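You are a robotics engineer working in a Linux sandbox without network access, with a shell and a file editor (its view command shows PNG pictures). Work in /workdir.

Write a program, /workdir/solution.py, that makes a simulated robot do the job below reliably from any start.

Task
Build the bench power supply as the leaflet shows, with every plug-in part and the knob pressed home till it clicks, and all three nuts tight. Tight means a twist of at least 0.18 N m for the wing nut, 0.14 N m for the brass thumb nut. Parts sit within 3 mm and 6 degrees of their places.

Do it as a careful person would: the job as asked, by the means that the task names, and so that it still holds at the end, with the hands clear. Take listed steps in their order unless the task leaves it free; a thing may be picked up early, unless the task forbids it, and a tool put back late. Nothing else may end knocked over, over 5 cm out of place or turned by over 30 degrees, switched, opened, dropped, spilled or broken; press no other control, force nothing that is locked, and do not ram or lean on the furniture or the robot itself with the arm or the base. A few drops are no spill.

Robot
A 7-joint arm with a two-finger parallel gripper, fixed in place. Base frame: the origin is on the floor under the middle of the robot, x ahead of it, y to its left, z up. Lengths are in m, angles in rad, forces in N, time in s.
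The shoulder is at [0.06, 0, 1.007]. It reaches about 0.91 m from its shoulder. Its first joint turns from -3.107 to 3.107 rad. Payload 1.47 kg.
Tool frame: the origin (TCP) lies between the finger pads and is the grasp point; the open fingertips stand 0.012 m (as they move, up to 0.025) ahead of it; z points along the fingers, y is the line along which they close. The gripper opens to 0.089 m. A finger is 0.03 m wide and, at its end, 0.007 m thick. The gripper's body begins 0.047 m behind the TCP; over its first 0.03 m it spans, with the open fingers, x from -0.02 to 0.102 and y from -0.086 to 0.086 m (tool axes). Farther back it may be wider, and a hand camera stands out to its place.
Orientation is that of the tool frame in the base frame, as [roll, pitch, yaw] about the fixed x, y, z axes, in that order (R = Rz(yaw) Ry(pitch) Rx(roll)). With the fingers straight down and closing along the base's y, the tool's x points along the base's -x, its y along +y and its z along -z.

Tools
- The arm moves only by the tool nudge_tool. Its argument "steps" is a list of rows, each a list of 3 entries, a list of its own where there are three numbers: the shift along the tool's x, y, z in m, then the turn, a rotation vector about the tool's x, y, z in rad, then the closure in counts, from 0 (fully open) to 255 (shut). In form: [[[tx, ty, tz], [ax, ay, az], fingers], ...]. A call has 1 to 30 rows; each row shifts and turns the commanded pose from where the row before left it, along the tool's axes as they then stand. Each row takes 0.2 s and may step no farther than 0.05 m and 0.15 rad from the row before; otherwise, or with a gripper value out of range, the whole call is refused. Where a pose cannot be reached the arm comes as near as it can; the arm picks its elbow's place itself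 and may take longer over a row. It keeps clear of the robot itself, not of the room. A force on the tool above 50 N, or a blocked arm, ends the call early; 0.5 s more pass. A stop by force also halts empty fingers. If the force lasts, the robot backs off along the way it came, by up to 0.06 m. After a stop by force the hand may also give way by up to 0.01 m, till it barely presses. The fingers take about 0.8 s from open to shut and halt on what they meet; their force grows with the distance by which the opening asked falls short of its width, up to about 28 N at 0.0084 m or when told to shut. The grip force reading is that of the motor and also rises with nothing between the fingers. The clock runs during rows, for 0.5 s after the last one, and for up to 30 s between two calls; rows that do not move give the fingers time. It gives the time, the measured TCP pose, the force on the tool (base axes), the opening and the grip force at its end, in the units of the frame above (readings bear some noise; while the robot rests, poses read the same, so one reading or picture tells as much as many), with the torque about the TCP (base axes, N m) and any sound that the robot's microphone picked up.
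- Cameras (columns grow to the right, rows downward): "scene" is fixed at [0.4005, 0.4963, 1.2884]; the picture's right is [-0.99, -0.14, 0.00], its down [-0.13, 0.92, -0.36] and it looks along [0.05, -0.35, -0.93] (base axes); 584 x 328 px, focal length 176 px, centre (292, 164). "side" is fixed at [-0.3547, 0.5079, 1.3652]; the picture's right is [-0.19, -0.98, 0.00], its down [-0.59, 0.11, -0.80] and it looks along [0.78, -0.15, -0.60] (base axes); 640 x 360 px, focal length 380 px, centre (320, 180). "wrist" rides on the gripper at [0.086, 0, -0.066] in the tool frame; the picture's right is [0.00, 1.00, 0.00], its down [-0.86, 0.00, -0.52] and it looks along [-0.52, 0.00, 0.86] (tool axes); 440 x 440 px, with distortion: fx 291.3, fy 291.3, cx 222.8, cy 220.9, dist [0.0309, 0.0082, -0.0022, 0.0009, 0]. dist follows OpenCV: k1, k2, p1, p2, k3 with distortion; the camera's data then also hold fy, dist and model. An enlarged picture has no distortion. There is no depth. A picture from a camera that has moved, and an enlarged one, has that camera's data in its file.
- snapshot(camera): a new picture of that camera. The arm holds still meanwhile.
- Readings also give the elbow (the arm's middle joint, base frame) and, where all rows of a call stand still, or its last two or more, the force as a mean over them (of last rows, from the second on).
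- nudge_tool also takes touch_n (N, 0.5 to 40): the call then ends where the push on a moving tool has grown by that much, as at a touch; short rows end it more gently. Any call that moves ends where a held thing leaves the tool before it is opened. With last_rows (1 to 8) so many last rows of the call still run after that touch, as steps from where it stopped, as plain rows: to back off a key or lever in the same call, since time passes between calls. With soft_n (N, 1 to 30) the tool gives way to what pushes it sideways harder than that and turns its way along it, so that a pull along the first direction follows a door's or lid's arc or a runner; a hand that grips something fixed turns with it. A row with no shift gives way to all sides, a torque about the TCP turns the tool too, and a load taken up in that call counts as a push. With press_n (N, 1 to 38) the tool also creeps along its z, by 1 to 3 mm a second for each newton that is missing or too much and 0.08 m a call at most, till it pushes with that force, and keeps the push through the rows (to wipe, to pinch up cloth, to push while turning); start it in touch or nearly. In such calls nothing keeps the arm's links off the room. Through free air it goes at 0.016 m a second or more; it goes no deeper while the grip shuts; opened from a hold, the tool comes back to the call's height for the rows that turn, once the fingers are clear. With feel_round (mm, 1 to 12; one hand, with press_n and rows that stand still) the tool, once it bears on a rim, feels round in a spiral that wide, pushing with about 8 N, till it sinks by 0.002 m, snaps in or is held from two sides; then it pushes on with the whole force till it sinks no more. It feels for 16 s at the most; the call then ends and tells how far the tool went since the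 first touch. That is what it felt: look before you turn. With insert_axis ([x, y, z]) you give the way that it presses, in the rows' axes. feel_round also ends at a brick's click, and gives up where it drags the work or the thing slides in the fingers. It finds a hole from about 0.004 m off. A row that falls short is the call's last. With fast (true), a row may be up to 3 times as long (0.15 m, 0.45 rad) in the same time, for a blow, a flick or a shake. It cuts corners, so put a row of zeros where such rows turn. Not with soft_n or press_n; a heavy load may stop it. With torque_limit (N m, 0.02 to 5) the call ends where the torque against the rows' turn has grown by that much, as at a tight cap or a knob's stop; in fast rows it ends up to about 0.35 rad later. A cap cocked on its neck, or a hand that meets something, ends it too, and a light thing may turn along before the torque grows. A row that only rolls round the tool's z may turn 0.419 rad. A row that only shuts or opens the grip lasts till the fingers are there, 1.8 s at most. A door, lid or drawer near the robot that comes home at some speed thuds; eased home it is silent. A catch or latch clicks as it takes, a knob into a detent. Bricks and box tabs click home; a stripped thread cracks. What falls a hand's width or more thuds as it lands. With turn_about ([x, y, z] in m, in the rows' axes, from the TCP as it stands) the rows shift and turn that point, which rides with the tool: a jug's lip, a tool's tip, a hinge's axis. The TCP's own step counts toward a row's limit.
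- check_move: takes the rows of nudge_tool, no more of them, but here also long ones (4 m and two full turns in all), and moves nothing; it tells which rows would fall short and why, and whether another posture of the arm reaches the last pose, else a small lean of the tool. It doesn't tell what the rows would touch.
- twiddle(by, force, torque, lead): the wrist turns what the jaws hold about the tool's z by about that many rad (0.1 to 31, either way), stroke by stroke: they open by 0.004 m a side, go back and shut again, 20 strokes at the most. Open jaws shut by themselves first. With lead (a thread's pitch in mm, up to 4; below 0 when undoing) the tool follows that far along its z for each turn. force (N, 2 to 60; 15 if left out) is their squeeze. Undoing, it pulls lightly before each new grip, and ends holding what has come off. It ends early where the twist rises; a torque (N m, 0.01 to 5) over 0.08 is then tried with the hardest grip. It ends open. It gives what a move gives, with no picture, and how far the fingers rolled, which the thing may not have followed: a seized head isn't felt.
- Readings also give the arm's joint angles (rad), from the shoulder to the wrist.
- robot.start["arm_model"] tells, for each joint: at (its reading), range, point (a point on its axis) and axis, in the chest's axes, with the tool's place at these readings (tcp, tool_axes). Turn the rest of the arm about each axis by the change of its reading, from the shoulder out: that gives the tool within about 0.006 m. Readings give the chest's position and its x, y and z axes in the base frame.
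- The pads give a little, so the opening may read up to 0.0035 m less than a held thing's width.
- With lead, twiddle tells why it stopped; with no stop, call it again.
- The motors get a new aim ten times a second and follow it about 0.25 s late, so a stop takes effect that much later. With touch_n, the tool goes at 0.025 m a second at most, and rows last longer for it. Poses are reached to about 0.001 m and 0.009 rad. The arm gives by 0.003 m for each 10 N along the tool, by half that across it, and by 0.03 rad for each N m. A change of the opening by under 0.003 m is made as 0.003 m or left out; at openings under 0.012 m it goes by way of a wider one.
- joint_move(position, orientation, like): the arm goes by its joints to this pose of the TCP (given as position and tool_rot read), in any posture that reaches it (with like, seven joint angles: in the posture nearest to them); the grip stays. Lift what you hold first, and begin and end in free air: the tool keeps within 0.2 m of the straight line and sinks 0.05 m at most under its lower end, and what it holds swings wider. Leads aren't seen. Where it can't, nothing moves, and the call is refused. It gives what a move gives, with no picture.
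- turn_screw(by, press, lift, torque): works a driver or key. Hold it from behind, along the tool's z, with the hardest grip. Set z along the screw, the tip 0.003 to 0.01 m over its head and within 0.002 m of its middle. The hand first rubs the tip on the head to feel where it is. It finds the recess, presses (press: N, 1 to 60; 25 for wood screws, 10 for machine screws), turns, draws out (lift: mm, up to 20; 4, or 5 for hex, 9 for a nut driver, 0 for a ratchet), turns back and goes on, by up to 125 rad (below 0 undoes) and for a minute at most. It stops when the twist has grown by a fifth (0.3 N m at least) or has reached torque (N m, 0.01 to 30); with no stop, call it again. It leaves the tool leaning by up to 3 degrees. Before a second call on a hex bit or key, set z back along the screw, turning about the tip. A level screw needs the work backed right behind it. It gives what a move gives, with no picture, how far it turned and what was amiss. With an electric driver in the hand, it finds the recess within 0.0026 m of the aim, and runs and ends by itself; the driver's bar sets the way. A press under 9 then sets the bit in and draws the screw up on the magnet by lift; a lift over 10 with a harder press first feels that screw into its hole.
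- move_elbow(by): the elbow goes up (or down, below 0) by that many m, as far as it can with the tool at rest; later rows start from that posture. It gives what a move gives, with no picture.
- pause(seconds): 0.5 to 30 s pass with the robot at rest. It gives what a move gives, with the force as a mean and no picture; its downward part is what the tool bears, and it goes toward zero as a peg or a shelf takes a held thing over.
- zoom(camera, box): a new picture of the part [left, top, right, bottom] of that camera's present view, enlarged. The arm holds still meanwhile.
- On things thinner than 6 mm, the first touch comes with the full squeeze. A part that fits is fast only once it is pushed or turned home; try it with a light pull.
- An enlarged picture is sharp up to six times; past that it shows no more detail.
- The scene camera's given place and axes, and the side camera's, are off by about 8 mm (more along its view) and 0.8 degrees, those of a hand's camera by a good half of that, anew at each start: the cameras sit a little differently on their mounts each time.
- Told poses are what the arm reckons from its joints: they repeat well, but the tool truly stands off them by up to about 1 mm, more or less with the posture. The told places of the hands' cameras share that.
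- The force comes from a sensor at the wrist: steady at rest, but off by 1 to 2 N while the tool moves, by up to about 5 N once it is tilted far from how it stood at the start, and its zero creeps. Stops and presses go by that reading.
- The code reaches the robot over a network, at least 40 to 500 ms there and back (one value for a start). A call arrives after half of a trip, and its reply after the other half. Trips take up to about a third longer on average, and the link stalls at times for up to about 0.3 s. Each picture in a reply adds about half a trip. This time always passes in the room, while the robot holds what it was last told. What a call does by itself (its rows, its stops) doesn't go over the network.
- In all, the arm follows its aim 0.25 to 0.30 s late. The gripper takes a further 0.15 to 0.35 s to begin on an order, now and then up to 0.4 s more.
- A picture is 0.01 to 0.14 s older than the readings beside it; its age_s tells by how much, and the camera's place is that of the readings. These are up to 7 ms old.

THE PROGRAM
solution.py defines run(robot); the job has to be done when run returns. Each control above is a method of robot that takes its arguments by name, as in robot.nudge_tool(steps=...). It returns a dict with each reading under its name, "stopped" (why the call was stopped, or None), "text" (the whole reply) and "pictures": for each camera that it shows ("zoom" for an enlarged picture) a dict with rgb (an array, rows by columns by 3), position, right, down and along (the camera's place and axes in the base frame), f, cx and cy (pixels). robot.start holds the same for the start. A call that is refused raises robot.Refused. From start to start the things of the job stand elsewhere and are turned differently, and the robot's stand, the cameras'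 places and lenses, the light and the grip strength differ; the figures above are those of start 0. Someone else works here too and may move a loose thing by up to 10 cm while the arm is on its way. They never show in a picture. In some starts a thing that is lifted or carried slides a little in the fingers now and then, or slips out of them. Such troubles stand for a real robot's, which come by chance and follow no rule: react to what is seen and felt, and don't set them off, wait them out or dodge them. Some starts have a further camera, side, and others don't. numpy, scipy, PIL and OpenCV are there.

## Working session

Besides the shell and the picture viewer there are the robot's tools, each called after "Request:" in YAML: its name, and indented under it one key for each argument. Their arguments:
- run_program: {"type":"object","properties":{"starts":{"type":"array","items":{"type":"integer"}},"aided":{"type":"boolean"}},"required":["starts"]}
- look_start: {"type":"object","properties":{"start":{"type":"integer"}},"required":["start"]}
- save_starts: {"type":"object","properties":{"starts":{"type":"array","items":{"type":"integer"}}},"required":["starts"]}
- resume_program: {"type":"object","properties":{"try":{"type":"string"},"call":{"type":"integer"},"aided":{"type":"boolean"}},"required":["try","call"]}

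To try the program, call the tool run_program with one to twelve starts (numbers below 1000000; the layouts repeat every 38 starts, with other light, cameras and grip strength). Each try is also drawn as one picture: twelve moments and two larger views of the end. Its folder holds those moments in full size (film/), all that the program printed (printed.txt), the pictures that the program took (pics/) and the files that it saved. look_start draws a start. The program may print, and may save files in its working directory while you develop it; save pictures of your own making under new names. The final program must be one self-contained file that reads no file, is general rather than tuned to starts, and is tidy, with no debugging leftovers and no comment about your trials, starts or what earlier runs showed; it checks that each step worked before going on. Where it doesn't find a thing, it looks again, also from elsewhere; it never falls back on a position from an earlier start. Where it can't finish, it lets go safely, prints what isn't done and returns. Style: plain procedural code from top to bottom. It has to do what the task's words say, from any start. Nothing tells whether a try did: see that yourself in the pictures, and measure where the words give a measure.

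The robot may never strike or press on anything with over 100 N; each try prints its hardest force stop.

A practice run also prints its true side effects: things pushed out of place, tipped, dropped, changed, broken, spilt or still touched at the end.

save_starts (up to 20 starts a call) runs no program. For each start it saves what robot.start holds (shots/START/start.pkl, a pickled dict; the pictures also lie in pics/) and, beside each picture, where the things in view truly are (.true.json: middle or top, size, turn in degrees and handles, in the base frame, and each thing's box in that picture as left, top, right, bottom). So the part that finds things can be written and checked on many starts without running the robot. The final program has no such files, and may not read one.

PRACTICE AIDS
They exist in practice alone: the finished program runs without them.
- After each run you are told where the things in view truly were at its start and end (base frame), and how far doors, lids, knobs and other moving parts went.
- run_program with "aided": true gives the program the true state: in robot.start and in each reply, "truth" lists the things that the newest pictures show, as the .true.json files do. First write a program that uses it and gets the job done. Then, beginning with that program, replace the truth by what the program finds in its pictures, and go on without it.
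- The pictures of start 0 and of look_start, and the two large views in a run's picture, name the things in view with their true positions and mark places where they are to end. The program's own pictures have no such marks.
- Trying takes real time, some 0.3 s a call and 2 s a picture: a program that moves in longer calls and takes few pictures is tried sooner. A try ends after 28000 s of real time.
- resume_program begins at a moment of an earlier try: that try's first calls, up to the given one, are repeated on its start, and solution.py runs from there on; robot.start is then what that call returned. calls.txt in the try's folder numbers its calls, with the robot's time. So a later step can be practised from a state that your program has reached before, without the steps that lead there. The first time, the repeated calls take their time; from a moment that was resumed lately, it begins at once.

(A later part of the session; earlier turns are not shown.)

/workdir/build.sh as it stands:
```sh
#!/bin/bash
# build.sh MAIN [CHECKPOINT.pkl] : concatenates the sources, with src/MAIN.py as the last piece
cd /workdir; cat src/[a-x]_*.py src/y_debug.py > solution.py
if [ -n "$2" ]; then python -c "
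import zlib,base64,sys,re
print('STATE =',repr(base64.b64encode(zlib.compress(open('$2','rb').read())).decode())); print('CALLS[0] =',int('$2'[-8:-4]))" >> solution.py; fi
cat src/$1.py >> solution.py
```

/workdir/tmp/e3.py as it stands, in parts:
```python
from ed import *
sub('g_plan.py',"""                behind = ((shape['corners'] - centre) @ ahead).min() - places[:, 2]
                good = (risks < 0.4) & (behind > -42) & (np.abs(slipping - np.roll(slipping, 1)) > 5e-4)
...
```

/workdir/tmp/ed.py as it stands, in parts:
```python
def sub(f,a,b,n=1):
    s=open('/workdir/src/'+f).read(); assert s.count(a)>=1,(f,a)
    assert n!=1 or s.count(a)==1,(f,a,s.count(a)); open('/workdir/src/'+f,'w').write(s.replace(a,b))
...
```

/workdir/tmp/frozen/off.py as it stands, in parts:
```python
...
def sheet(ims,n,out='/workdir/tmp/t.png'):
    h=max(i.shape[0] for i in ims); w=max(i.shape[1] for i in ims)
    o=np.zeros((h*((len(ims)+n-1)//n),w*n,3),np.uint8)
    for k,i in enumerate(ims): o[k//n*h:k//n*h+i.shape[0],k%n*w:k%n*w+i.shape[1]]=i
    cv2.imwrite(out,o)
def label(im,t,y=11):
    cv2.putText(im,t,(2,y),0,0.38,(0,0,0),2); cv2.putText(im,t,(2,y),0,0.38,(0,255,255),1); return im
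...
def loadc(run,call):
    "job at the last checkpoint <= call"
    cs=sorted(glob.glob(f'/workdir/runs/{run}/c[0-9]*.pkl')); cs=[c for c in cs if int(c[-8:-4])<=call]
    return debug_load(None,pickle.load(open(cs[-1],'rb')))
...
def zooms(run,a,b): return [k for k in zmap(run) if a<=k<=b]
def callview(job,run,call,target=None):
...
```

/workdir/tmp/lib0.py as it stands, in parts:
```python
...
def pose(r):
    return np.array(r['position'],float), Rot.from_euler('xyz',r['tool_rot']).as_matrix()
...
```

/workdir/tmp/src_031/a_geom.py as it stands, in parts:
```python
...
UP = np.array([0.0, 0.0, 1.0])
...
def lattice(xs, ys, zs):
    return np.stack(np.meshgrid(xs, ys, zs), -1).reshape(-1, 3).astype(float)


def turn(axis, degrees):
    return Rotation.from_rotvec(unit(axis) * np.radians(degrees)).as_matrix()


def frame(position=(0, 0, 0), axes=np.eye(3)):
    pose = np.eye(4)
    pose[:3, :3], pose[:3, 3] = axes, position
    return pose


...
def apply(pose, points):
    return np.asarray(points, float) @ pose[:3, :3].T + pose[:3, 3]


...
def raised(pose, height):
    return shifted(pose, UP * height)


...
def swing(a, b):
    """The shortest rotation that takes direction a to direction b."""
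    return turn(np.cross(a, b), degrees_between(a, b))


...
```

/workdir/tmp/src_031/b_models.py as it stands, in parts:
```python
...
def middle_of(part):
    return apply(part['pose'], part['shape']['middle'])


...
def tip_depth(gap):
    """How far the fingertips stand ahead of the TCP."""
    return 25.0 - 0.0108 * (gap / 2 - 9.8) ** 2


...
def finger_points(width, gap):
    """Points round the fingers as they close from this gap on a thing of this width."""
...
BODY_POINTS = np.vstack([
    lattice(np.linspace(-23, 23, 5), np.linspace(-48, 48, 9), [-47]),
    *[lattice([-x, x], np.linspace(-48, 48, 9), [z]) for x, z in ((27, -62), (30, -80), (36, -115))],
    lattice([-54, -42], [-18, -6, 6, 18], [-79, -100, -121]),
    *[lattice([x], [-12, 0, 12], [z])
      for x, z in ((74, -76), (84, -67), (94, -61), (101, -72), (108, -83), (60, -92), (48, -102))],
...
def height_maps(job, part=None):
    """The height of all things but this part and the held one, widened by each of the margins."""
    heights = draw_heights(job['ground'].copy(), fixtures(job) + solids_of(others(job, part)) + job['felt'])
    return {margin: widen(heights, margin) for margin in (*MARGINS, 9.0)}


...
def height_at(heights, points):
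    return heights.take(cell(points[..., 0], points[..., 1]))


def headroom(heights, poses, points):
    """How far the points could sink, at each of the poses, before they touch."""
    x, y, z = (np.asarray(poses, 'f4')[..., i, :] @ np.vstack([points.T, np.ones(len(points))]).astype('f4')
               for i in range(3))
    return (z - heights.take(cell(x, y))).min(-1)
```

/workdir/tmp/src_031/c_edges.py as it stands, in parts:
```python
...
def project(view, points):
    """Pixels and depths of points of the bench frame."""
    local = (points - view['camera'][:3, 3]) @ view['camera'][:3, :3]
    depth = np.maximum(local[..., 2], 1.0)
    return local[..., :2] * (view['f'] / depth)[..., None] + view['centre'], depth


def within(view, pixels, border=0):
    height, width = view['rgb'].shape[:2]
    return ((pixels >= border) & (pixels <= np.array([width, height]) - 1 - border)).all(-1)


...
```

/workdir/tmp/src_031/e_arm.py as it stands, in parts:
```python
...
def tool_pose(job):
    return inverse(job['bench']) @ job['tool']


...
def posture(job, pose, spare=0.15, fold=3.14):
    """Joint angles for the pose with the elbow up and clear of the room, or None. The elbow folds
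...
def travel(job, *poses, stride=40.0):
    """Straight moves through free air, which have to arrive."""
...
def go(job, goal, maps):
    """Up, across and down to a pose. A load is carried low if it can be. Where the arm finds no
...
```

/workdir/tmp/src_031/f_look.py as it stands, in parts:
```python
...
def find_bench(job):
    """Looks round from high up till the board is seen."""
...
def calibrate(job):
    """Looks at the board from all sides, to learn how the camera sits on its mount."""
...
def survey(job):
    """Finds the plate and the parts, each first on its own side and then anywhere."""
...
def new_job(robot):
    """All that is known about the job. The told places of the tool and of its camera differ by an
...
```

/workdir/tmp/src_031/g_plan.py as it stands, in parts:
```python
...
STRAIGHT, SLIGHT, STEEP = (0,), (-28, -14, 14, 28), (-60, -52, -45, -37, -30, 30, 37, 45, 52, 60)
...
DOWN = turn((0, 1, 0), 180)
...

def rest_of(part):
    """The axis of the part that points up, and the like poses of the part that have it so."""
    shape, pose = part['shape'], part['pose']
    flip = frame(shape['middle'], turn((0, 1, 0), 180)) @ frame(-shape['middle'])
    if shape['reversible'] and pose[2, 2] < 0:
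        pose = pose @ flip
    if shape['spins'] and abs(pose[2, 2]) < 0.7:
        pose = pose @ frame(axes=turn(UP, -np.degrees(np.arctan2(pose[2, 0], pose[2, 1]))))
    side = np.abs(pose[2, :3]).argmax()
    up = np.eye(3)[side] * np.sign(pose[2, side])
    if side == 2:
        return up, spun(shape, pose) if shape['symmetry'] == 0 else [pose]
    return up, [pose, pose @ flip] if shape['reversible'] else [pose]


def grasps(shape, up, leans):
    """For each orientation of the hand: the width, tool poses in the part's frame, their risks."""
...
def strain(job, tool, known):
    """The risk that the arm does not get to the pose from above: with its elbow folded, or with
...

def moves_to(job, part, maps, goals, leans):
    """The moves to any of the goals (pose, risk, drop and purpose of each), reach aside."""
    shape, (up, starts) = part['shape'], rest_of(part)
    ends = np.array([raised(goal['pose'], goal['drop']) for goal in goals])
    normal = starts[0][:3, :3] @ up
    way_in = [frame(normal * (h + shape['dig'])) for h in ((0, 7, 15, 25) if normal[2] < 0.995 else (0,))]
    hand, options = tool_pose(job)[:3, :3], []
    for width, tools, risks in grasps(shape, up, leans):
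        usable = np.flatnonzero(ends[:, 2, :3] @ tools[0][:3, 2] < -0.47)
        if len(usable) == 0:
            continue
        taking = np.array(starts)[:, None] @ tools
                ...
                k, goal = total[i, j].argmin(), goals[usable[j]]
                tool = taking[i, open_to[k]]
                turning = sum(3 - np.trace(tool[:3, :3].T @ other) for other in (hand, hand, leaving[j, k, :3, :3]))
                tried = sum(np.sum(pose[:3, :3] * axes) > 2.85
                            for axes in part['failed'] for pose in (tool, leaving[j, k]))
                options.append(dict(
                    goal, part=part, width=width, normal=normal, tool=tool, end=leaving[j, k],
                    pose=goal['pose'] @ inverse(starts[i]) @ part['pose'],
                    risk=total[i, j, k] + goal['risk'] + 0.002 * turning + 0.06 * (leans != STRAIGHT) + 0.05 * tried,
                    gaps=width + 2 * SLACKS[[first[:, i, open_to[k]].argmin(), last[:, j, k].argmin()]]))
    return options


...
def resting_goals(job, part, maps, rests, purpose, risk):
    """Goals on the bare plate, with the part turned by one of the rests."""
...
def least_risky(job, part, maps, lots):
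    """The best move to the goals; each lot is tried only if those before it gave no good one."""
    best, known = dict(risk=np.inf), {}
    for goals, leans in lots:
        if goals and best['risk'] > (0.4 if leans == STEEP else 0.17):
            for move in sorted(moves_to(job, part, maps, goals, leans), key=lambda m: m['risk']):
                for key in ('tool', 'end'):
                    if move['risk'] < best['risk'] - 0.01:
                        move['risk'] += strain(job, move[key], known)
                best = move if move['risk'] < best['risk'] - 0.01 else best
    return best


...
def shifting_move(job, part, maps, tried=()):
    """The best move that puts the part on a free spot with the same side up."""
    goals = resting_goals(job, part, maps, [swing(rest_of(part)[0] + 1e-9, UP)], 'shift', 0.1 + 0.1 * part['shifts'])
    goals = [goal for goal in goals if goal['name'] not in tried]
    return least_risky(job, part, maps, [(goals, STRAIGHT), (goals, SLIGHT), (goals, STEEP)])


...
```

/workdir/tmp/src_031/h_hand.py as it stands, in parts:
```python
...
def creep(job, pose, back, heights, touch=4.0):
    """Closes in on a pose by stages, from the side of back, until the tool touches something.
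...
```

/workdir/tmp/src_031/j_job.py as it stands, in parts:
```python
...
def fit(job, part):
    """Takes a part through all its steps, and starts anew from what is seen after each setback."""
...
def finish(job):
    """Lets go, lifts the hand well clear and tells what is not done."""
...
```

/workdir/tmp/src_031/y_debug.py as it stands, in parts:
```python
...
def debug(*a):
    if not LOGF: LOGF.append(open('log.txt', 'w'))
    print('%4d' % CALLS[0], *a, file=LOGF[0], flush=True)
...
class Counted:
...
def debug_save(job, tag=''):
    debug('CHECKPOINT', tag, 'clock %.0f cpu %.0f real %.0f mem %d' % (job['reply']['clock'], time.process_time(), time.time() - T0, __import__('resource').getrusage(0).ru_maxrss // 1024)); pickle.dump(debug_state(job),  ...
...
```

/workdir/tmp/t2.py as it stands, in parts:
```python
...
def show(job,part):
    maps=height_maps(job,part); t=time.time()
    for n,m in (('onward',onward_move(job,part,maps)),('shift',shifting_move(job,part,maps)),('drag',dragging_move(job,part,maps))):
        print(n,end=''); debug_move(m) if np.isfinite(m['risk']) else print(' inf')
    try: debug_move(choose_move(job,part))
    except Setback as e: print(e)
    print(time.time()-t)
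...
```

```bash
cd /workdir/tmp; cat > q8.py <<'E'
from t2 import *
for run,c,i in (('031_start32',48,14),('031_start58',1181,19)):
    job=loadc(run,957 if i==14 else 1181); part=[p for p in job['parts'] if p['name']==job['parts'][i]['name'] and p['pose'] is not None and middle_of(p)[2]<3][0]
    print(middle_of(part),part['pose'][:3,2])
    maps=height_maps(job,part); shape=part['shape']; up,starts=rest_of(part)
    for leans in (STRAIGHT,SLIGHT,(-37,37)):
        for width,tools,risks in grasps(shape,up,leans):
            for st in starts[:1]:
                T=st@tools; f=headroom(maps[0.7],T,finger_points(width,width+3.6)); b=headroom(maps[9.0],T,BODY_POINTS)-5
                k=(np.minimum(np.minimum(f,b),1)-risks).argmax()
                print(width,'z',T[k][:3,2],'x',T[k][:3,0],'f %.1f b %.1f risk %.2f'%(f[k],b[k],risks[k]),'maxf %.1f maxb %.1f'%(f.max(),b.max()),'strain %.2f'%strain(job,T[k],{}),[posture(job,raised(T[k],h),fold=3.1) is not None for h in (0,18,50,95)])
E
python q8.py
```

```text
[417.97 225.47  -3.6 ] [-1.    0.02 -0.02]
14 z [ 0.02 -0.   -1.  ] x [-1.    0.02 -0.02] f -30.8 b -19.0 risk 0.11 maxf -30.7 maxb -18.9 strain inf [False, False, False, False]
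14 z [ 0.02 -0.   -1.  ] x [ 1.   -0.02  0.02] f -30.8 b -19.0 risk 0.11 maxf -30.7 maxb -18.9 strain inf [False, False, False, False]
35 z [ 0.02 -0.   -1.  ] x [0.02 1.   0.  ] f -1.7 b -1.0 risk 0.35 maxf -1.7 maxb -1.0 strain inf [False, False, False, False]
35 z [ 0.02 -0.   -1.  ] x [-0.02 -1.   -0.  ] f -1.7 b 16.8 risk 0.35 maxf -1.7 maxb 59.1 strain inf [False, False, False, False]
14 z [ 0.49 -0.01 -0.87] x [-0.87  0.01 -0.49] f -39.6 b -34.2 risk 0.37 maxf -39.6 maxb -34.2 strain 0.00 [True, True, True, True]
14 z [ 0.49 -0.01 -0.87] x [ 0.87 -0.01  0.49] f -39.6 b -34.2 risk 0.37 maxf -39.6 maxb -34.2 strain 0.00 [True, True, True, True]
14 z [ 0.26 -0.   -0.96] x [-0.96  0.02 -0.26] f -33.7 b -24.7 risk 0.37 maxf -33.7 maxb -24.7 strain 0.00 [True, True, True, True]
14 z [ 0.26 -0.   -0.96] x [ 0.96 -0.02  0.26] f -33.7 b -24.7 risk 0.37 maxf -33.7 maxb -24.7 strain 0.00 [True, True, True, True]
14 z [-0.22  0.   -0.98] x [-0.98  0.02  0.22] f -32.5 b -22.9 risk 0.33 maxf -32.5 maxb -22.9 strain inf [False, False, False, False]
14 z [-0.22  0.   -0.98] x [ 0.98 -0.02 -0.22] f -32.5 b -22.9 risk 0.33 maxf -32.5 maxb -22.9 strain inf [False, False, False, False]
14 z [-0.45  0.01 -0.89] x [-0.89  0.02  0.45] f -38.3 b -32.1 risk 0.37 maxf -38.3 maxb -32.1 strain inf [False, False, False, False]
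14 z [-0.45  0.01 -0.89] x [ 0.89 -0.02 -0.45] f -38.3 b -32.1 risk 0.37 maxf -38.3 maxb -32.1 strain inf [False, False, False, False]
35 z [ 0.01 -0.47 -0.88] x [ 0.03  0.88 -0.47] f -4.8 b -52.0 risk 0.31 maxf -4.8 maxb -52.0 strain inf [False, False, False, False]
35 z [ 0.01 -0.47 -0.88] x [-0.03 -0.88  0.47] f -5.8 b -21.4 risk 0.39 maxf -4.8 maxb -21.4 strain inf [False, False, False, False]
35 z [ 0.02 -0.24 -0.97] x [ 0.02  0.97 -0.24] f -3.2 b -24.5 risk 0.37 maxf -3.2 maxb -24.5 strain inf [False, False, False, False]
35 z [ 0.02 -0.24 -0.97] x [-0.02 -0.97  0.24] f -3.2 b 2.4 risk 0.37 maxf -3.2 maxb 2.4 strain inf [False, False, False, False]
35 z [ 0.03  0.24 -0.97] x [0.01 0.97 0.24] f -3.2 b 20.9 risk 0.37 maxf -3.2 maxb 20.9 strain 0.00 [True, True, True, True]
35 z [ 0.03  0.24 -0.97] x [-0.01 -0.97 -0.24] f -3.2 b 55.6 risk 0.37 maxf -3.2 maxb 55.6 strain 0.00 [True, True, True, True]
35 z [ 0.03  0.47 -0.88] x [0.   0.88 0.47] f -4.8 b 36.3 risk 0.31 maxf -4.8 maxb 44.9 strain 0.00 [True, True, True, True]
35 z [ 0.03  0.47 -0.88] x [-0.   -0.88 -0.47] f -4.8 b 28.1 risk 0.31 maxf -4.8 maxb 28.1 strain 0.00 [True, True, True, True]
14 z [ 0.62 -0.01 -0.78] x [-0.78  0.01 -0.62] f -44.3 b -41.5 risk 0.34 maxf -44.3 maxb -41.5 strain 0.00 [True, True, True, True]
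14 z [ 0.62 -0.01 -0.78] x [ 0.78 -0.01  0.62] f -44.3 b -41.5 risk 0.34 maxf -44.3 maxb -41.5 strain 0.00 [True, True, True, True]
14 z [-0.58  0.01 -0.81] x [-0.81  0.01  0.58] f -42.3 b -38.8 risk 0.35 maxf -42.3 maxb -38.8 strain inf [False, False, False, False]
14 z [-0.58  0.01 -0.81] x [ 0.81 -0.01 -0.58] f -42.3 b -38.8 risk 0.35 maxf -42.3 maxb -38.8 strain inf [False, False, False, False]
35 z [ 0.01 -0.6  -0.8 ] x [ 0.03  0.8  -0.6 ] f -3.1 b -68.1 risk 0.39 maxf -3.1 maxb -68.1 strain inf [False, False, False, False]
35 z [ 0.01 -0.6  -0.8 ] x [-0.03 -0.8   0.6 ] f -3.1 b -37.3 risk 0.39 maxf -3.1 maxb -37.3 strain inf [False, False, False, False]
35 z [ 0.03  0.6  -0.8 ] x [-0.   0.8  0.6] f -3.1 b 42.7 risk 0.39 maxf -3.1 maxb 42.7 strain 0.03 [True, True, True, True]
35 z [ 0.03  0.6  -0.8 ] x [ 0.  -0.8 -0.6] f -3.1 b 12.0 risk 0.39 maxf -3.1 maxb 12.0 strain 0.03 [True, True, True, True]
[-311.01  279.09   -0.02] [0.08 1.   0.  ]
22.1 z [ 0.  0. -1.] x [-0.08 -1.   -0.  ] f -2.0 b -17.0 risk 0.19 maxf -2.0 maxb -17.0 strain inf [False, False, False, False]
22.1 z [ 0.  0. -1.] x [0.08 1.   0.  ] f -2.0 b -17.0 risk 0.19 maxf -2.0 maxb -17.0 strain inf [False, False, False, False]
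17 z [ 0.  0. -1.] x [-1.    0.08 -0.  ] f -70.2 b -11.2 risk 0.37 maxf -70.2 maxb -9.8 strain inf [False, False, False, False]
17 z [ 0.  0. -1.] x [ 1.   -0.08  0.  ] f -70.2 b -11.2 risk 0.37 maxf -70.2 maxb -9.8 strain inf [False, False, False, False]
22.1 z [ 0.04  0.47 -0.88] x [-0.07 -0.88 -0.47] f -11.6 b 21.5 risk 0.27 maxf -11.6 maxb 28.9 strain 0.00 [True, True, True, True]
22.1 z [ 0.04  0.47 -0.88] x [0.07 0.88 0.47] f -11.6 b 24.5 risk 0.27 maxf -11.6 maxb 35.2 strain 0.00 [True, True, True, True]
22.1 z [ 0.02  0.24 -0.97] x [-0.07 -0.97 -0.24] f -6.9 b 20.4 risk 0.27 maxf -6.9 maxb 20.4 strain 0.00 [True, True, True, True]
22.1 z [ 0.02  0.24 -0.97] x [0.07 0.97 0.24] f -6.9 b 15.6 risk 0.27 maxf -6.9 maxb 15.6 strain 0.00 [True, True, True, True]
22.1 z [-0.02 -0.24 -0.97] x [-0.07 -0.97  0.24] f -59.1 b -22.3 risk 0.40 maxf -59.1 maxb -22.3 strain inf [False, False, False, False]
22.1 z [-0.02 -0.24 -0.97] x [ 0.07  0.97 -0.24] f -59.1 b -25.9 risk 0.40 maxf -59.1 maxb -25.9 strain inf [False, False, False, False]
22.1 z [-0.04 -0.47 -0.88] x [-0.07 -0.88  0.47] f -70.3 b -33.8 risk 0.22 maxf -70.3 maxb -31.7 strain inf [False, False, False, False]
22.1 z [-0.04 -0.47 -0.88] x [ 0.07  0.88 -0.47] f -70.3 b -54.8 risk 0.22 maxf -70.3 maxb -52.7 strain inf [False, False, False, False]
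17 z [ 0.47 -0.04 -0.88] x [-0.88  0.07 -0.47] f -71.2 b -48.2 risk 0.38 maxf -71.2 maxb -46.8 strain inf [False, False, False, False]
17 z [ 0.47 -0.04 -0.88] x [ 0.88 -0.07  0.47] f -71.2 b -27.2 risk 0.38 maxf -71.2 maxb -25.9 strain inf [False, False, False, False]
17 z [ 0.24 -0.02 -0.97] x [-0.97  0.07 -0.24] f -70.9 b -21.2 risk 0.30 maxf -70.9 maxb -19.8 strain inf [False, False, False, False]
17 z [ 0.24 -0.02 -0.97] x [ 0.97 -0.07  0.24] f -70.9 b -17.6 risk 0.30 maxf -70.9 maxb -16.2 strain inf [False, False, False, False]
17 z [-0.24  0.02 -0.97] x [-0.97  0.07  0.24] f -72.7 b -19.1 risk 0.34 maxf -72.7 maxb -16.2 strain 0.00 [True, True, True, True]
17 z [-0.24  0.02 -0.97] x [ 0.97 -0.07 -0.24] f -72.7 b -19.1 risk 0.34 maxf -72.7 maxb -16.2 strain 0.00 [True, True, True, True]
17 z [-0.47  0.04 -0.88] x [-0.88  0.07  0.47] f -71.6 b -27.4 risk 0.39 maxf -71.6 maxb -25.9 strain 0.00 [True, True, True, True]
17 z [-0.47  0.04 -0.88] x [ 0.88 -0.07 -0.47] f -71.6 b -27.4 risk 0.39 maxf -71.6 maxb -25.9 strain 0.00 [True, True, True, True]
22.1 z [ 0.05  0.6  -0.8 ] x [-0.06 -0.8  -0.6 ] f -12.0 b 3.2 risk 0.25 maxf -12.0 maxb 12.0 strain 0.01 [True, True, True, True]
22.1 z [ 0.05  0.6  -0.8 ] x [0.06 0.8  0.6 ] f -12.0 b 16.7 risk 0.25 maxf -12.0 maxb 33.6 strain 0.01 [True, True, True, True]
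22.1 z [-0.05 -0.6  -0.8 ] x [-0.06 -0.8   0.6 ] f -69.8 b -38.6 risk 0.37 maxf -69.8 maxb -38.4 strain inf [False, False, False, False]
22.1 z [-0.05 -0.6  -0.8 ] x [ 0.06  0.8  -0.6 ] f -69.8 b -70.1 risk 0.37 maxf -69.8 maxb -70.0 strain inf [False, False, False, False]
17 z [ 0.6  -0.05 -0.8 ] x [-0.8   0.06 -0.6 ] f -68.8 b -63.9 risk 0.36 maxf -68.8 maxb -63.7 strain inf [False, False, False, False]
17 z [ 0.6  -0.05 -0.8 ] x [ 0.8  -0.06  0.6 ] f -68.8 b -32.3 risk 0.36 maxf -68.8 maxb -32.2 strain inf [False, False, False, False]
17 z [-0.6   0.05 -0.8 ] x [-0.8   0.06  0.6 ] f -69.9 b -32.2 risk 0.34 maxf -69.9 maxb -32.2 strain 0.00 [True, True, True, True]
17 z [-0.6   0.05 -0.8 ] x [ 0.8  -0.06 -0.6 ] f -69.9 b -32.2 risk 0.34 maxf -69.9 maxb -32.2 strain 0.00 [True, True, True, True]
```

```bash
cd /workdir/tmp; cat > q8.py <<'E'
from t2 import *
job=loadc('031_start58',1181); part=job['parts'][19]
maps=height_maps(job,part); shape=part['shape']; up,starts=rest_of(part)
for width,tools,risks in list(grasps(shape,up,(14,-14)))[:4]:
    T=starts[0]@tools
    if T[0][1,2]<0: continue
    P=finger_points(width,width+3.6)
    for t,tl,r in list(zip(T,tools,risks))[::2]:
        q=apply(t,P); h=q[:,2]-height_at(maps[0.7],q); k=h.argmin()
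        print(apply(t,UP*tip_depth(width)),'%.2f'%r,'%.1f'%h[k],P[k],q[k])
    break
E
python q8.py
```

```text
[-310.15  290.34    0.41] 0.40 -82.7 [ 4.5  19.85 24.98] [-330.27  287.51   -0.68]
[-310.11  290.87   -1.71] 0.23 -84.8 [ 4.5  13.78 24.98] [-324.18  287.57   -2.79]
[-310.35  287.71   -1.37] 0.13 -83.7 [ 1.5  17.83 24.98] [-328.24  287.62   -1.74]
[-310.61  284.28    0.02] 0.22 -80.9 [-4.5  11.75 24.98] [-322.    289.53    1.11]
[-310.57  284.8    -2.1 ] 0.06 -83.7 [-1.5  17.83 24.98] [-328.24  287.62   -1.74]
[-310.84  281.37   -0.71] 0.20 -80.9 [-7.5  11.75 24.98] [-322.    289.53    1.11]
[-310.8   281.9    -2.82] 0.03 -83.7 [-4.5  17.83 24.98] [-328.24  287.62   -1.74]
[-311.06  278.47   -1.43] 0.19 -80.9 [-10.5   11.75  24.98] [-322.    289.53    1.11]
[-311.02  279.     -3.55] 0.02 -83.7 [-7.5  17.83 24.98] [-328.24  287.62   -1.74]
[-311.28  275.57   -2.16] 0.20 -80.9 [-13.5   11.75  24.98] [-322.    289.53    1.11]
[-311.24  276.1    -4.28] 0.03 -83.7 [-10.5   17.83  24.98] [-328.24  287.62   -1.74]
[-311.51  272.67   -2.89] 0.22 -79.2 [-15.5   11.75  22.98] [-322.11  288.08    2.81]
[-311.47  273.19   -5.  ] 0.06 -83.7 [-13.5   17.83  24.98] [-328.24  287.62   -1.74]
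[-311.73  269.77   -3.61] 0.27 -6.9 [13.5  11.75 24.98] [-324.45  257.6    -6.88]
[-311.69  270.29   -5.73] 0.12 -9.0 [13.5  11.75 24.98] [-324.41  258.13   -8.99]
[-311.93  267.13   -5.4 ] 0.23 -8.7 [13.5  11.75 24.98] [-324.65  254.96   -8.66]
```

```bash
cd /workdir/tmp; cat mc.py; cat > q7.py <<'E'
from off import *
ims=[]
run='031_start58'; job=loadc(run,1183); P=np.array([-350,300,70.]); cand=[]
for c in zooms(run,20,48)+zooms(run,1183,1200):
    v=callview(job,run,c,P); px=project(v,P)[0]
    if within(v,px,60) and v['f']>400: cand.append((c,v))
for c,v in cand[:4]:
    g=lattice(np.arange(-450,-220,0.5),np.arange(345,250,-0.5),[0])
    for z in (60,82):
        g[:,2]=z; px=project(v,g)[0].reshape(190,460,2).astype('f4')
        im=cv2.remap(np.ascontiguousarray(v['rgb'][...,::-1]),px,None,cv2.INTER_LINEAR)
        for x in range(-440,-220,20): cv2.line(im,((x+450)*2,0),((x+450)*2,190),(255,255,0),1); cv2.putText(im,str(x),((x+450)*2,186),0,0.3,(0,0,0),1)
        for y in (280,290,300,310): cv2.line(im,(0,(345-y)*2),(460,(345-y)*2),(255,0,255) if y==300 else (255,255,0),1)
        ims.append(label(im,'%d z%d cam %s'%(c,z,v['camera'][:3,3].round())))
sheet(ims,2)
E
python q7.py
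```

```text
from off import *
import collections
STARTS=[2,5,7,11,13,14,15,16,17,18,19,6]
def state(st,i):
    for c in sorted(glob.glob(f'/workdir/runs/028_start{st}/c[0-9]*.pkl')):
        s=pickle.load(open(c,'rb'))
        if s['held'] is None and s['parts'][i]['pose'] is not None and not s['parts'][i]['done'] and (i==0 or s['parts'][i-1]['done']): return s
def case(seed):
    rng=np.random.default_rng(seed)
    i=PARTS[seed%len(PARTS)]; st=STARTS[rng.integers(12)]
    s=state(st,i)
    if s is None: return None
    job=debug_load(None,s); part=job['parts'][i]; shape=part['shape']
    maps=height_maps(job,part); rests=resting_turns(shape)
    side=rng.integers(len(rests))
    if i in (0,1,2,16): side=0 if rng.random()<.7 or i in (0,1) else 1
    if i==8: side=[3,5][rng.integers(2)]
    if i in (6,7,9,10,11) and side==0: side=3
    if i in (12,13): side=2
    for _ in range(200):
        p=middle_of(part)+(part['seat'][:3,3]-middle_of(part))*rng.random()**2+rng.normal(size=3)*45
        pose=frame(p,turn(UP,rng.uniform(0,360))@rests[side])@frame(-shape['middle'])
        pose[2,3]-=headroom(maps[0.7],pose,shape['hull'])
        low=apply(pose,shape['hull']); z=low[:,2].min()
        under=height_at(maps[0.7],p)
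        if abs(z-under)<1 and z<13 and p[1]>-80 and p[0]>-440: break
    else: return None
    part['pose']=pose; seq=[]; t=time.time(); ok=False
    for n in range(7):
        try: m=choose_move(job,part)
        except Setback: seq.append('NONE'); break
        seq.append('%s%s%.2f/%s/%s/w%d'%('' if m['part'] is part else 'N',m['purpose'][0],m['risk'],debug_lean(m['tool']),debug_lean(m['end']),m['width']))
        if m['purpose']=='mount': ok=True; break
        m['part']['pose']=m['pose']; m['part']['shifts']+=m['purpose']=='shift'
    return ok,'%d s%d %s side%d at %s z%.0f %s %.0fs'%(seed,st,part['name'],side,np.round(p[:2]),z,' '.join(seq),time.time()-t)
if __name__=='__main__':
    PARTS=eval(sys.argv[3]) if len(sys.argv)>3 else list(range(20))
    for seed in range(int(sys.argv[1]),int(sys.argv[2])):
        r=case(seed)
        if r: print('ok  ' if r[0] else 'FAIL',r[1],flush=True)
```

View /workdir/tmp/t.png

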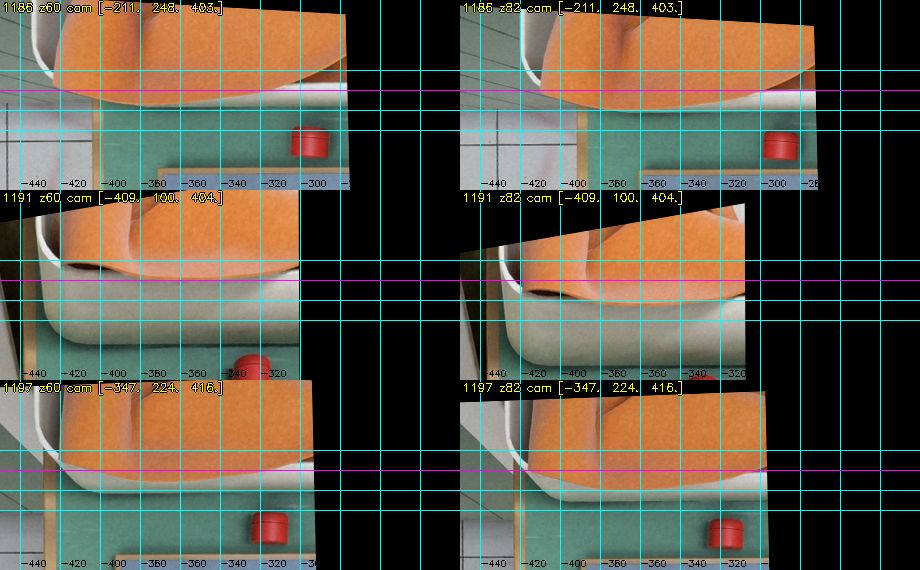

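```bash
cd /workdir/tmp; python - <<'E'
from ed import *
sub('g_plan.py','''def rest_of(part):
    """The axis of the part that points up, and the like poses of the part that have it so."""''','''def rest_of(part, roll=0):
    """The axis of the part that points up, and the like poses of the part that have it so. A round
    part that lies on its side may be thought of as rolled a little."""''')
sub('g_plan.py',"pose = pose @ frame(axes=turn(UP, -np.degrees(np.arctan2(pose[2, 0], pose[2, 1]))))","pose = pose @ frame(axes=turn(UP, roll - np.degrees(np.arctan2(pose[2, 0], pose[2, 1]))))")
sub('g_plan.py','''def moves_to(job, part, maps, goals, leans):''','''def moves_to(job, part, maps, goals, leans, roll=0):''')
sub('g_plan.py',"shape, (up, starts) = part['shape'], rest_of(part)\n    ends","shape, (up, starts) = part['shape'], rest_of(part, roll)\n    ends")
sub('g_plan.py',"+ 0.002 * turning + 0.06 * (leans != STRAIGHT) + 0.05 * tried,","+ 0.002 * turning + 0.06 * (leans != STRAIGHT)\n                    + 0.005 * abs(roll) + 0.05 * tried,")
sub('g_plan.py','''    for goals, leans in lots:
        if goals and best['risk'] > (0.4 if leans == STEEP else 0.17):
            for move in sorted(moves_to(job, part, maps, goals, leans), key=lambda m: m['risk']):''','''    for goals, leans, *roll in lots:
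        if goals and best['risk'] > (0.4 if leans == STEEP or roll else 0.17):
            for move in sorted(moves_to(job, part, maps, goals, leans, *roll), key=lambda m: m['risk']):''')
sub('g_plan.py','''    goals = resting_goals(job, part, maps, [swing(rest_of(part)[0] + 1e-9, UP)], 'shift', 0.1 + 0.1 * part['shifts'])
    goals = [goal for goal in goals if goal['name'] not in tried]
    return least_risky(job, part, maps, [(goals, STRAIGHT), (goals, SLIGHT), (goals, STEEP)])''','''    up = rest_of(part)[0]
    goals = resting_goals(job, part, maps, [swing(up + 1e-9, UP)], 'shift', 0.1 + 0.1 * part['shifts'])
    goals = [goal for goal in goals if goal['name'] not in tried]
    rolls = (-10, 10, -18, 18) if part['shape']['symmetry'] == 0 and up[2] == 0 else ()
    return least_risky(job, part, maps, [(goals, leans) for leans in (STRAIGHT, SLIGHT, STEEP)]
                       + [(goals, leans, roll) for leans in (STRAIGHT, SLIGHT) for roll in rolls])''')
E
cd ..; ./build.sh z_dev; cd tmp; cat > q8.py <<'E'
from t2 import *
job=loadc('031_start32',957); part=[p for p in job['parts'] if p['name']=='spacer' and middle_of(p)[2]<3][0]
maps=height_maps(job,part); shape=part['shape']
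for roll in (-10,10,-18,18):
    up,starts=rest_of(part,roll)
    for width,tools,risks in grasps(shape,up,(0,14,-14)):
        T=starts[0]@tools; f=headroom(maps[0.7],T,finger_points(width,width+3.6)); b=headroom(maps[9.0],T,BODY_POINTS)-5
        k=(np.minimum(np.minimum(f,b),1)-risks).argmax()
        if T[k][1,2]>0 and width<20: print(roll,width,'z',T[k][:3,2],'x',T[k][:3,0],'f %.1f b %.1f risk %.2f'%(f[k],b[k],risks[k]),'strain %.2f'%strain(job,T[k],{}))
show(job,part)
E
python q8.py; cat ../src/z_exp.py | head -40
```

```text
10 14 z [ 0.03  0.17 -0.98] x [-1.    0.02 -0.02] f 1.3 b 50.4 risk 0.00 strain 0.00
10 14 z [ 0.03  0.17 -0.98] x [ 1.   -0.02  0.02] f 1.3 b 45.1 risk 0.00 strain 0.00
10 14 z [-0.22  0.17 -0.96] x [-0.98 -0.03  0.22] f 1.1 b 57.6 risk 0.11 strain inf
10 14 z [-0.22  0.17 -0.96] x [ 0.98  0.03 -0.22] f 1.1 b 23.0 risk 0.11 strain inf
10 14 z [ 0.27  0.16 -0.95] x [-0.96  0.06 -0.26] f 1.3 b 38.6 risk 0.22 strain 0.00
10 14 z [ 0.27  0.16 -0.95] x [ 0.96 -0.06  0.26] f 1.3 b 45.6 risk 0.22 strain 0.00
18 14 z [ 0.03  0.31 -0.95] x [-1.    0.02 -0.02] f 0.4 b 42.7 risk 0.11 strain 0.00
18 14 z [ 0.03  0.31 -0.95] x [ 1.   -0.02  0.02] f 0.4 b 41.8 risk 0.11 strain 0.00
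18 14 z [-0.22  0.3  -0.93] x [-0.98 -0.06  0.21] f 0.2 b 50.1 risk 0.33 strain 0.00
18 14 z [-0.22  0.3  -0.93] x [ 0.98  0.06 -0.21] f 0.2 b 20.5 risk 0.33 strain 0.00
18 14 z [ 0.27  0.3  -0.92] x [-0.96  0.09 -0.25] f -0.4 b 35.4 risk 0.37 strain 0.01
18 14 z [ 0.27  0.3  -0.92] x [ 0.96 -0.09  0.25] f -0.4 b 37.3 risk 0.37 strain 0.01
onward inf
shift move spacer shift 0.17 10 0 w 14 drop 0.0 [21. 21.] tcp in part [ 7.18 21.76 17.5 ] to [166.71   8.8    6.96]
drag inf
 move spacer shift 0.21 10 0 w 14 drop 0.0 [21. 21.] tcp in part [ 7.18 21.76 17.5 ] to [166.71   8.8    6.96]
1.4732789993286133


def run(robot):
    robot = Counted(robot)
    job = new_job(robot)
    find_bench(job); calibrate(job); survey(job); debug_save(job, 'survey')
    part = job['parts'][11]
    move = approach(job, part)
    grip(job, move)
    for k in range(10):
        nudge(job, rows_through(job, [raised(job['aim'], 1.5)], 4) + still(job, 3))
        debug_rep(job, 'pull %d' % k)
    check_hold(job)
    mount(job, move)
    panel = job['parts'][16]
    centre = shoulder(job)
    out = unit((middle_of(panel) - centre) * (1, 1, 0))
    for yaw in (0, 180):
        tool = panel['pose'] @ frame((0, 0, 18), turn(UP, yaw) @ DOWN)
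        start = shifted(tool, out * 120 + UP * 110)
        go(job, start, height_maps(job))
        for h in (95, 50, 0):
            poses = [shifted(tool, out * d + UP * h) for d in range(120, -90, -10)]
            r = robot.check_move(steps=rows_through(job, poses, 1000, 3.0))
            debug(yaw, h, r['text'].replace('\n', ' | ')[:900])
        for d in (80, 50, 25, 0):
            try:
                travel(job, shifted(tool, out * d + UP * 70))
            except Setback as e:
                debug('SETBACK', e)
            debug(d, job['reply']['joint angles'], (tool_pose(job) - tool)[:3, 3], job['reply']['elbow'])
        for h in (50, 35):
            try:
                travel(job, raised(tool, h))
            except Setback as e:
                debug('SETBACK', e)
            debug(h, job['reply']['joint angles'], (tool_pose(job) - tool)[:3, 3], job['reply']['elbow'])
        travel(job, raised(tool, 110), start)
```

```bash
cd /workdir; cat > src/z_exp.py <<'E'


def run(robot):
    robot = Counted(robot)
    job = new_job(robot)
    find_bench(job); calibrate(job); survey(job); debug_save(job, 'survey')
    knob = job['parts'][19]
    if middle_of(knob)[1] > 265:
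        axes = turn((1, 0, 0), 20) @ turn(UP, 90) @ DOWN
        corner = np.array([15.5 * np.sign(axes[1, 0]), 0, tip_depth(0) - 1])
        def at(x, y, z): return frame((x, y, z), axes) @ frame(-corner)
        job['gap'] = 0.0
        for x, y in ((-365, 296), (-365, 304), (-270, 296), (-270, 304)):
            go(job, at(x, y, 135), height_maps(job))
            short, touched = creep(job, at(x, y, 40), UP, (65, 0), 2.0)
            debug('DOWN', x, y, touched, apply(tool_pose(job), corner))
            if not touched:
                short, touched = creep(job, at(x, 312, 40), np.array([0, -1., 0]), (0,), 2.0)
                debug('SIDE', x, y, touched, apply(tool_pose(job), corner))
                travel(job, at(x, 283, 40), stride=8.0)
                travel(job, at(x, 283, 135), stride=10.0)
            else:
                travel(job, at(x, y, 135), stride=10.0)
    else:
        for part in job['parts'][14:16]:
            fit(job, part)
    finish(job)
E
./build.sh z_exp
```

```text
(no output)
```

Request:
run_program:
  starts: [58,32]

```text
start 58: the program ran to its end; ended at 139 s after 76 calls; force stops 0; side effects: none; picture: runs/032_start58/film.png
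truly, at the start (base frame, m): red rubber pad middle [0.162, 0.685, 0.762], turned -45.0 degrees; copper ring transformer middle [0.098, 0.622, 0.765], turned -45.0 degrees; steel clamp disc middle [0.035, 0.558, 0.764], turned -45.0 degrees; white spacer middle [0.428, 0.046, 0.757], turned 49.0 degrees; white spacer middle [0.414, 0.122, 0.768], turned 170.0 degrees; black meter panel middle [0.254, 0.296, 0.77], turned -45.0 degrees; wing nut middle [0.18, 0.598, 0.757], turned -136.0 degrees; orange plug-in relay middle [0.657, 0.116, 0.758], turned -45.0 degrees; white plug-in relay middle [0.499, 0.118, 0.761], turned 97.0 degrees; purple plug-in relay middle [0.547, 0.307, 0.774], turned -45.0 degrees; red blade fuse middle [0.16, 0.423, 0.756], turned 118.0 degrees; yellow blade fuse middle [0.231, 0.561, 0.756], turned 128.0 degrees; finned rectifier middle [0.137, 0.565, 0.765], turned 67.0 degrees; green regulator card middle [0.59, 0.144, 0.782], turned -45.0 degrees; green terminal block middle [0.634, 0.145, 0.757], turned 28.0 degrees; blue can capacitor middle [0.435, 0.176, 0.764], turned 129.0 degrees
truly, at the end (base frame, m): red rubber pad middle [0.162, 0.685, 0.762], turned -45.0 degrees; copper ring transformer middle [0.098, 0.622, 0.765], turned -45.0 degrees; steel clamp disc middle [0.035, 0.558, 0.764], turned -45.0 degrees; white spacer middle [0.428, 0.046, 0.757], turned 49.0 degrees; white spacer middle [0.414, 0.122, 0.768], turned 170.0 degrees; black meter panel middle [0.254, 0.296, 0.77], turned -45.0 degrees; wing nut middle [0.18, 0.598, 0.757], turned -136.0 degrees; orange plug-in relay middle [0.657, 0.116, 0.758], turned -45.0 degrees; white plug-in relay middle [0.499, 0.118, 0.761], turned 97.0 degrees; purple plug-in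 relay middle [0.547, 0.307, 0.774], turned -45.0 degrees; red blade fuse middle [0.16, 0.423, 0.756], turned 118.0 degrees; yellow blade fuse middle [0.231, 0.561, 0.756], turned 128.0 degrees; finned rectifier middle [0.137, 0.565, 0.765], turned 67.0 degrees; green regulator card middle [0.59, 0.144, 0.782], turned -45.0 degrees; green terminal block middle [0.634, 0.145, 0.757], turned 28.0 degrees; blue can capacitor middle [0.435, 0.176, 0.764], turned 129.0 degrees
Not done: rubber pad, transformer, clamp disc, wing nut, capacitor, capacitor, rectifier, terminal block, regulator card, orange relay, white relay, purple relay, yellow fuse, red fuse, spacer, spacer, meter panel, thumb nut, thumb nut, knob

start 32: the program ran to its end; ended at 305 s after 224 calls; force stops 0; side effects: none; picture: runs/032_start32/film.png
truly, at the start (base frame, m): red rubber pad middle [0.233, 0.685, 0.762], turned -45.0 degrees; copper ring transformer middle [0.132, 0.657, 0.765], turned -107.0 degrees; steel clamp disc middle [0.105, 0.558, 0.764], turned -45.0 degrees; white spacer middle [0.495, 0.072, 0.768], turned -14.0 degrees; white spacer middle [0.78, 0.16, 0.746], turned 44.0 degrees; black meter panel middle [0.325, 0.296, 0.77], turned -45.0 degrees; wing nut middle [0.331, 0.621, 0.757], turned -129.0 degrees; orange plug-in relay middle [0.598, 0.02, 0.761], turned 38.0 degrees; white plug-in relay middle [0.559, 0.103, 0.761], turned -16.0 degrees; purple plug-in relay middle [0.623, 0.271, 0.761], turned 40.0 degrees; red blade fuse middle [0.211, 0.47, 0.756], turned 179.0 degrees; yellow blade fuse middle [0.136, 0.488, 0.756], turned 140.0 degrees; finned rectifier middle [0.308, 0.673, 0.765], turned -14.0 degrees; green regulator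 card middle [0.66, 0.144, 0.782], turned -45.0 degrees; green terminal block middle [0.516, 0.129, 0.757], turned 85.0 degrees; blue can capacitor middle [0.54, 0.227, 0.764], turned 9.0 degrees
truly, at the end (base frame, m): red rubber pad middle [0.233, 0.685, 0.762], turned -45.0 degrees; copper ring transformer middle [0.132, 0.657, 0.765], turned -107.0 degrees; steel clamp disc middle [0.105, 0.558, 0.764], turned -45.0 degrees; white spacer middle [0.342, 0.42, 0.78], turned -10.0 degrees; white spacer middle [0.449, 0.314, 0.78], turned 29.0 degrees; black meter panel middle [0.325, 0.296, 0.77], turned -45.0 degrees; wing nut middle [0.331, 0.621, 0.757], turned -129.0 degrees; orange plug-in relay middle [0.598, 0.02, 0.761], turned 38.0 degrees; white plug-in relay middle [0.559, 0.103, 0.761], turned -16.0 degrees; purple plug-in relay middle [0.623, 0.271, 0.761], turned 40.0 degrees; red blade fuse middle [0.211, 0.47, 0.756], turned 179.0 degrees; yellow blade fuse middle [0.136, 0.488, 0.756], turned 140.0 degrees; finned rectifier middle [0.308, 0.673, 0.765], turned -14.0 degrees; green regulator card middle [0.66, 0.144, 0.782], turned -45.0 degrees; green terminal block middle [0.516, 0.129, 0.757], turned 85.0 degrees; blue can capacitor middle [0.54, 0.227, 0.764], turned 9.0 degrees
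Not done: rubber pad, transformer, clamp disc, wing nut, capacitor, capacitor, rectifier, terminal block, regulator card, orange relay, white relay, purple relay, yellow fuse, red fuse, meter panel, thumb nut, thumb nut, knob
```

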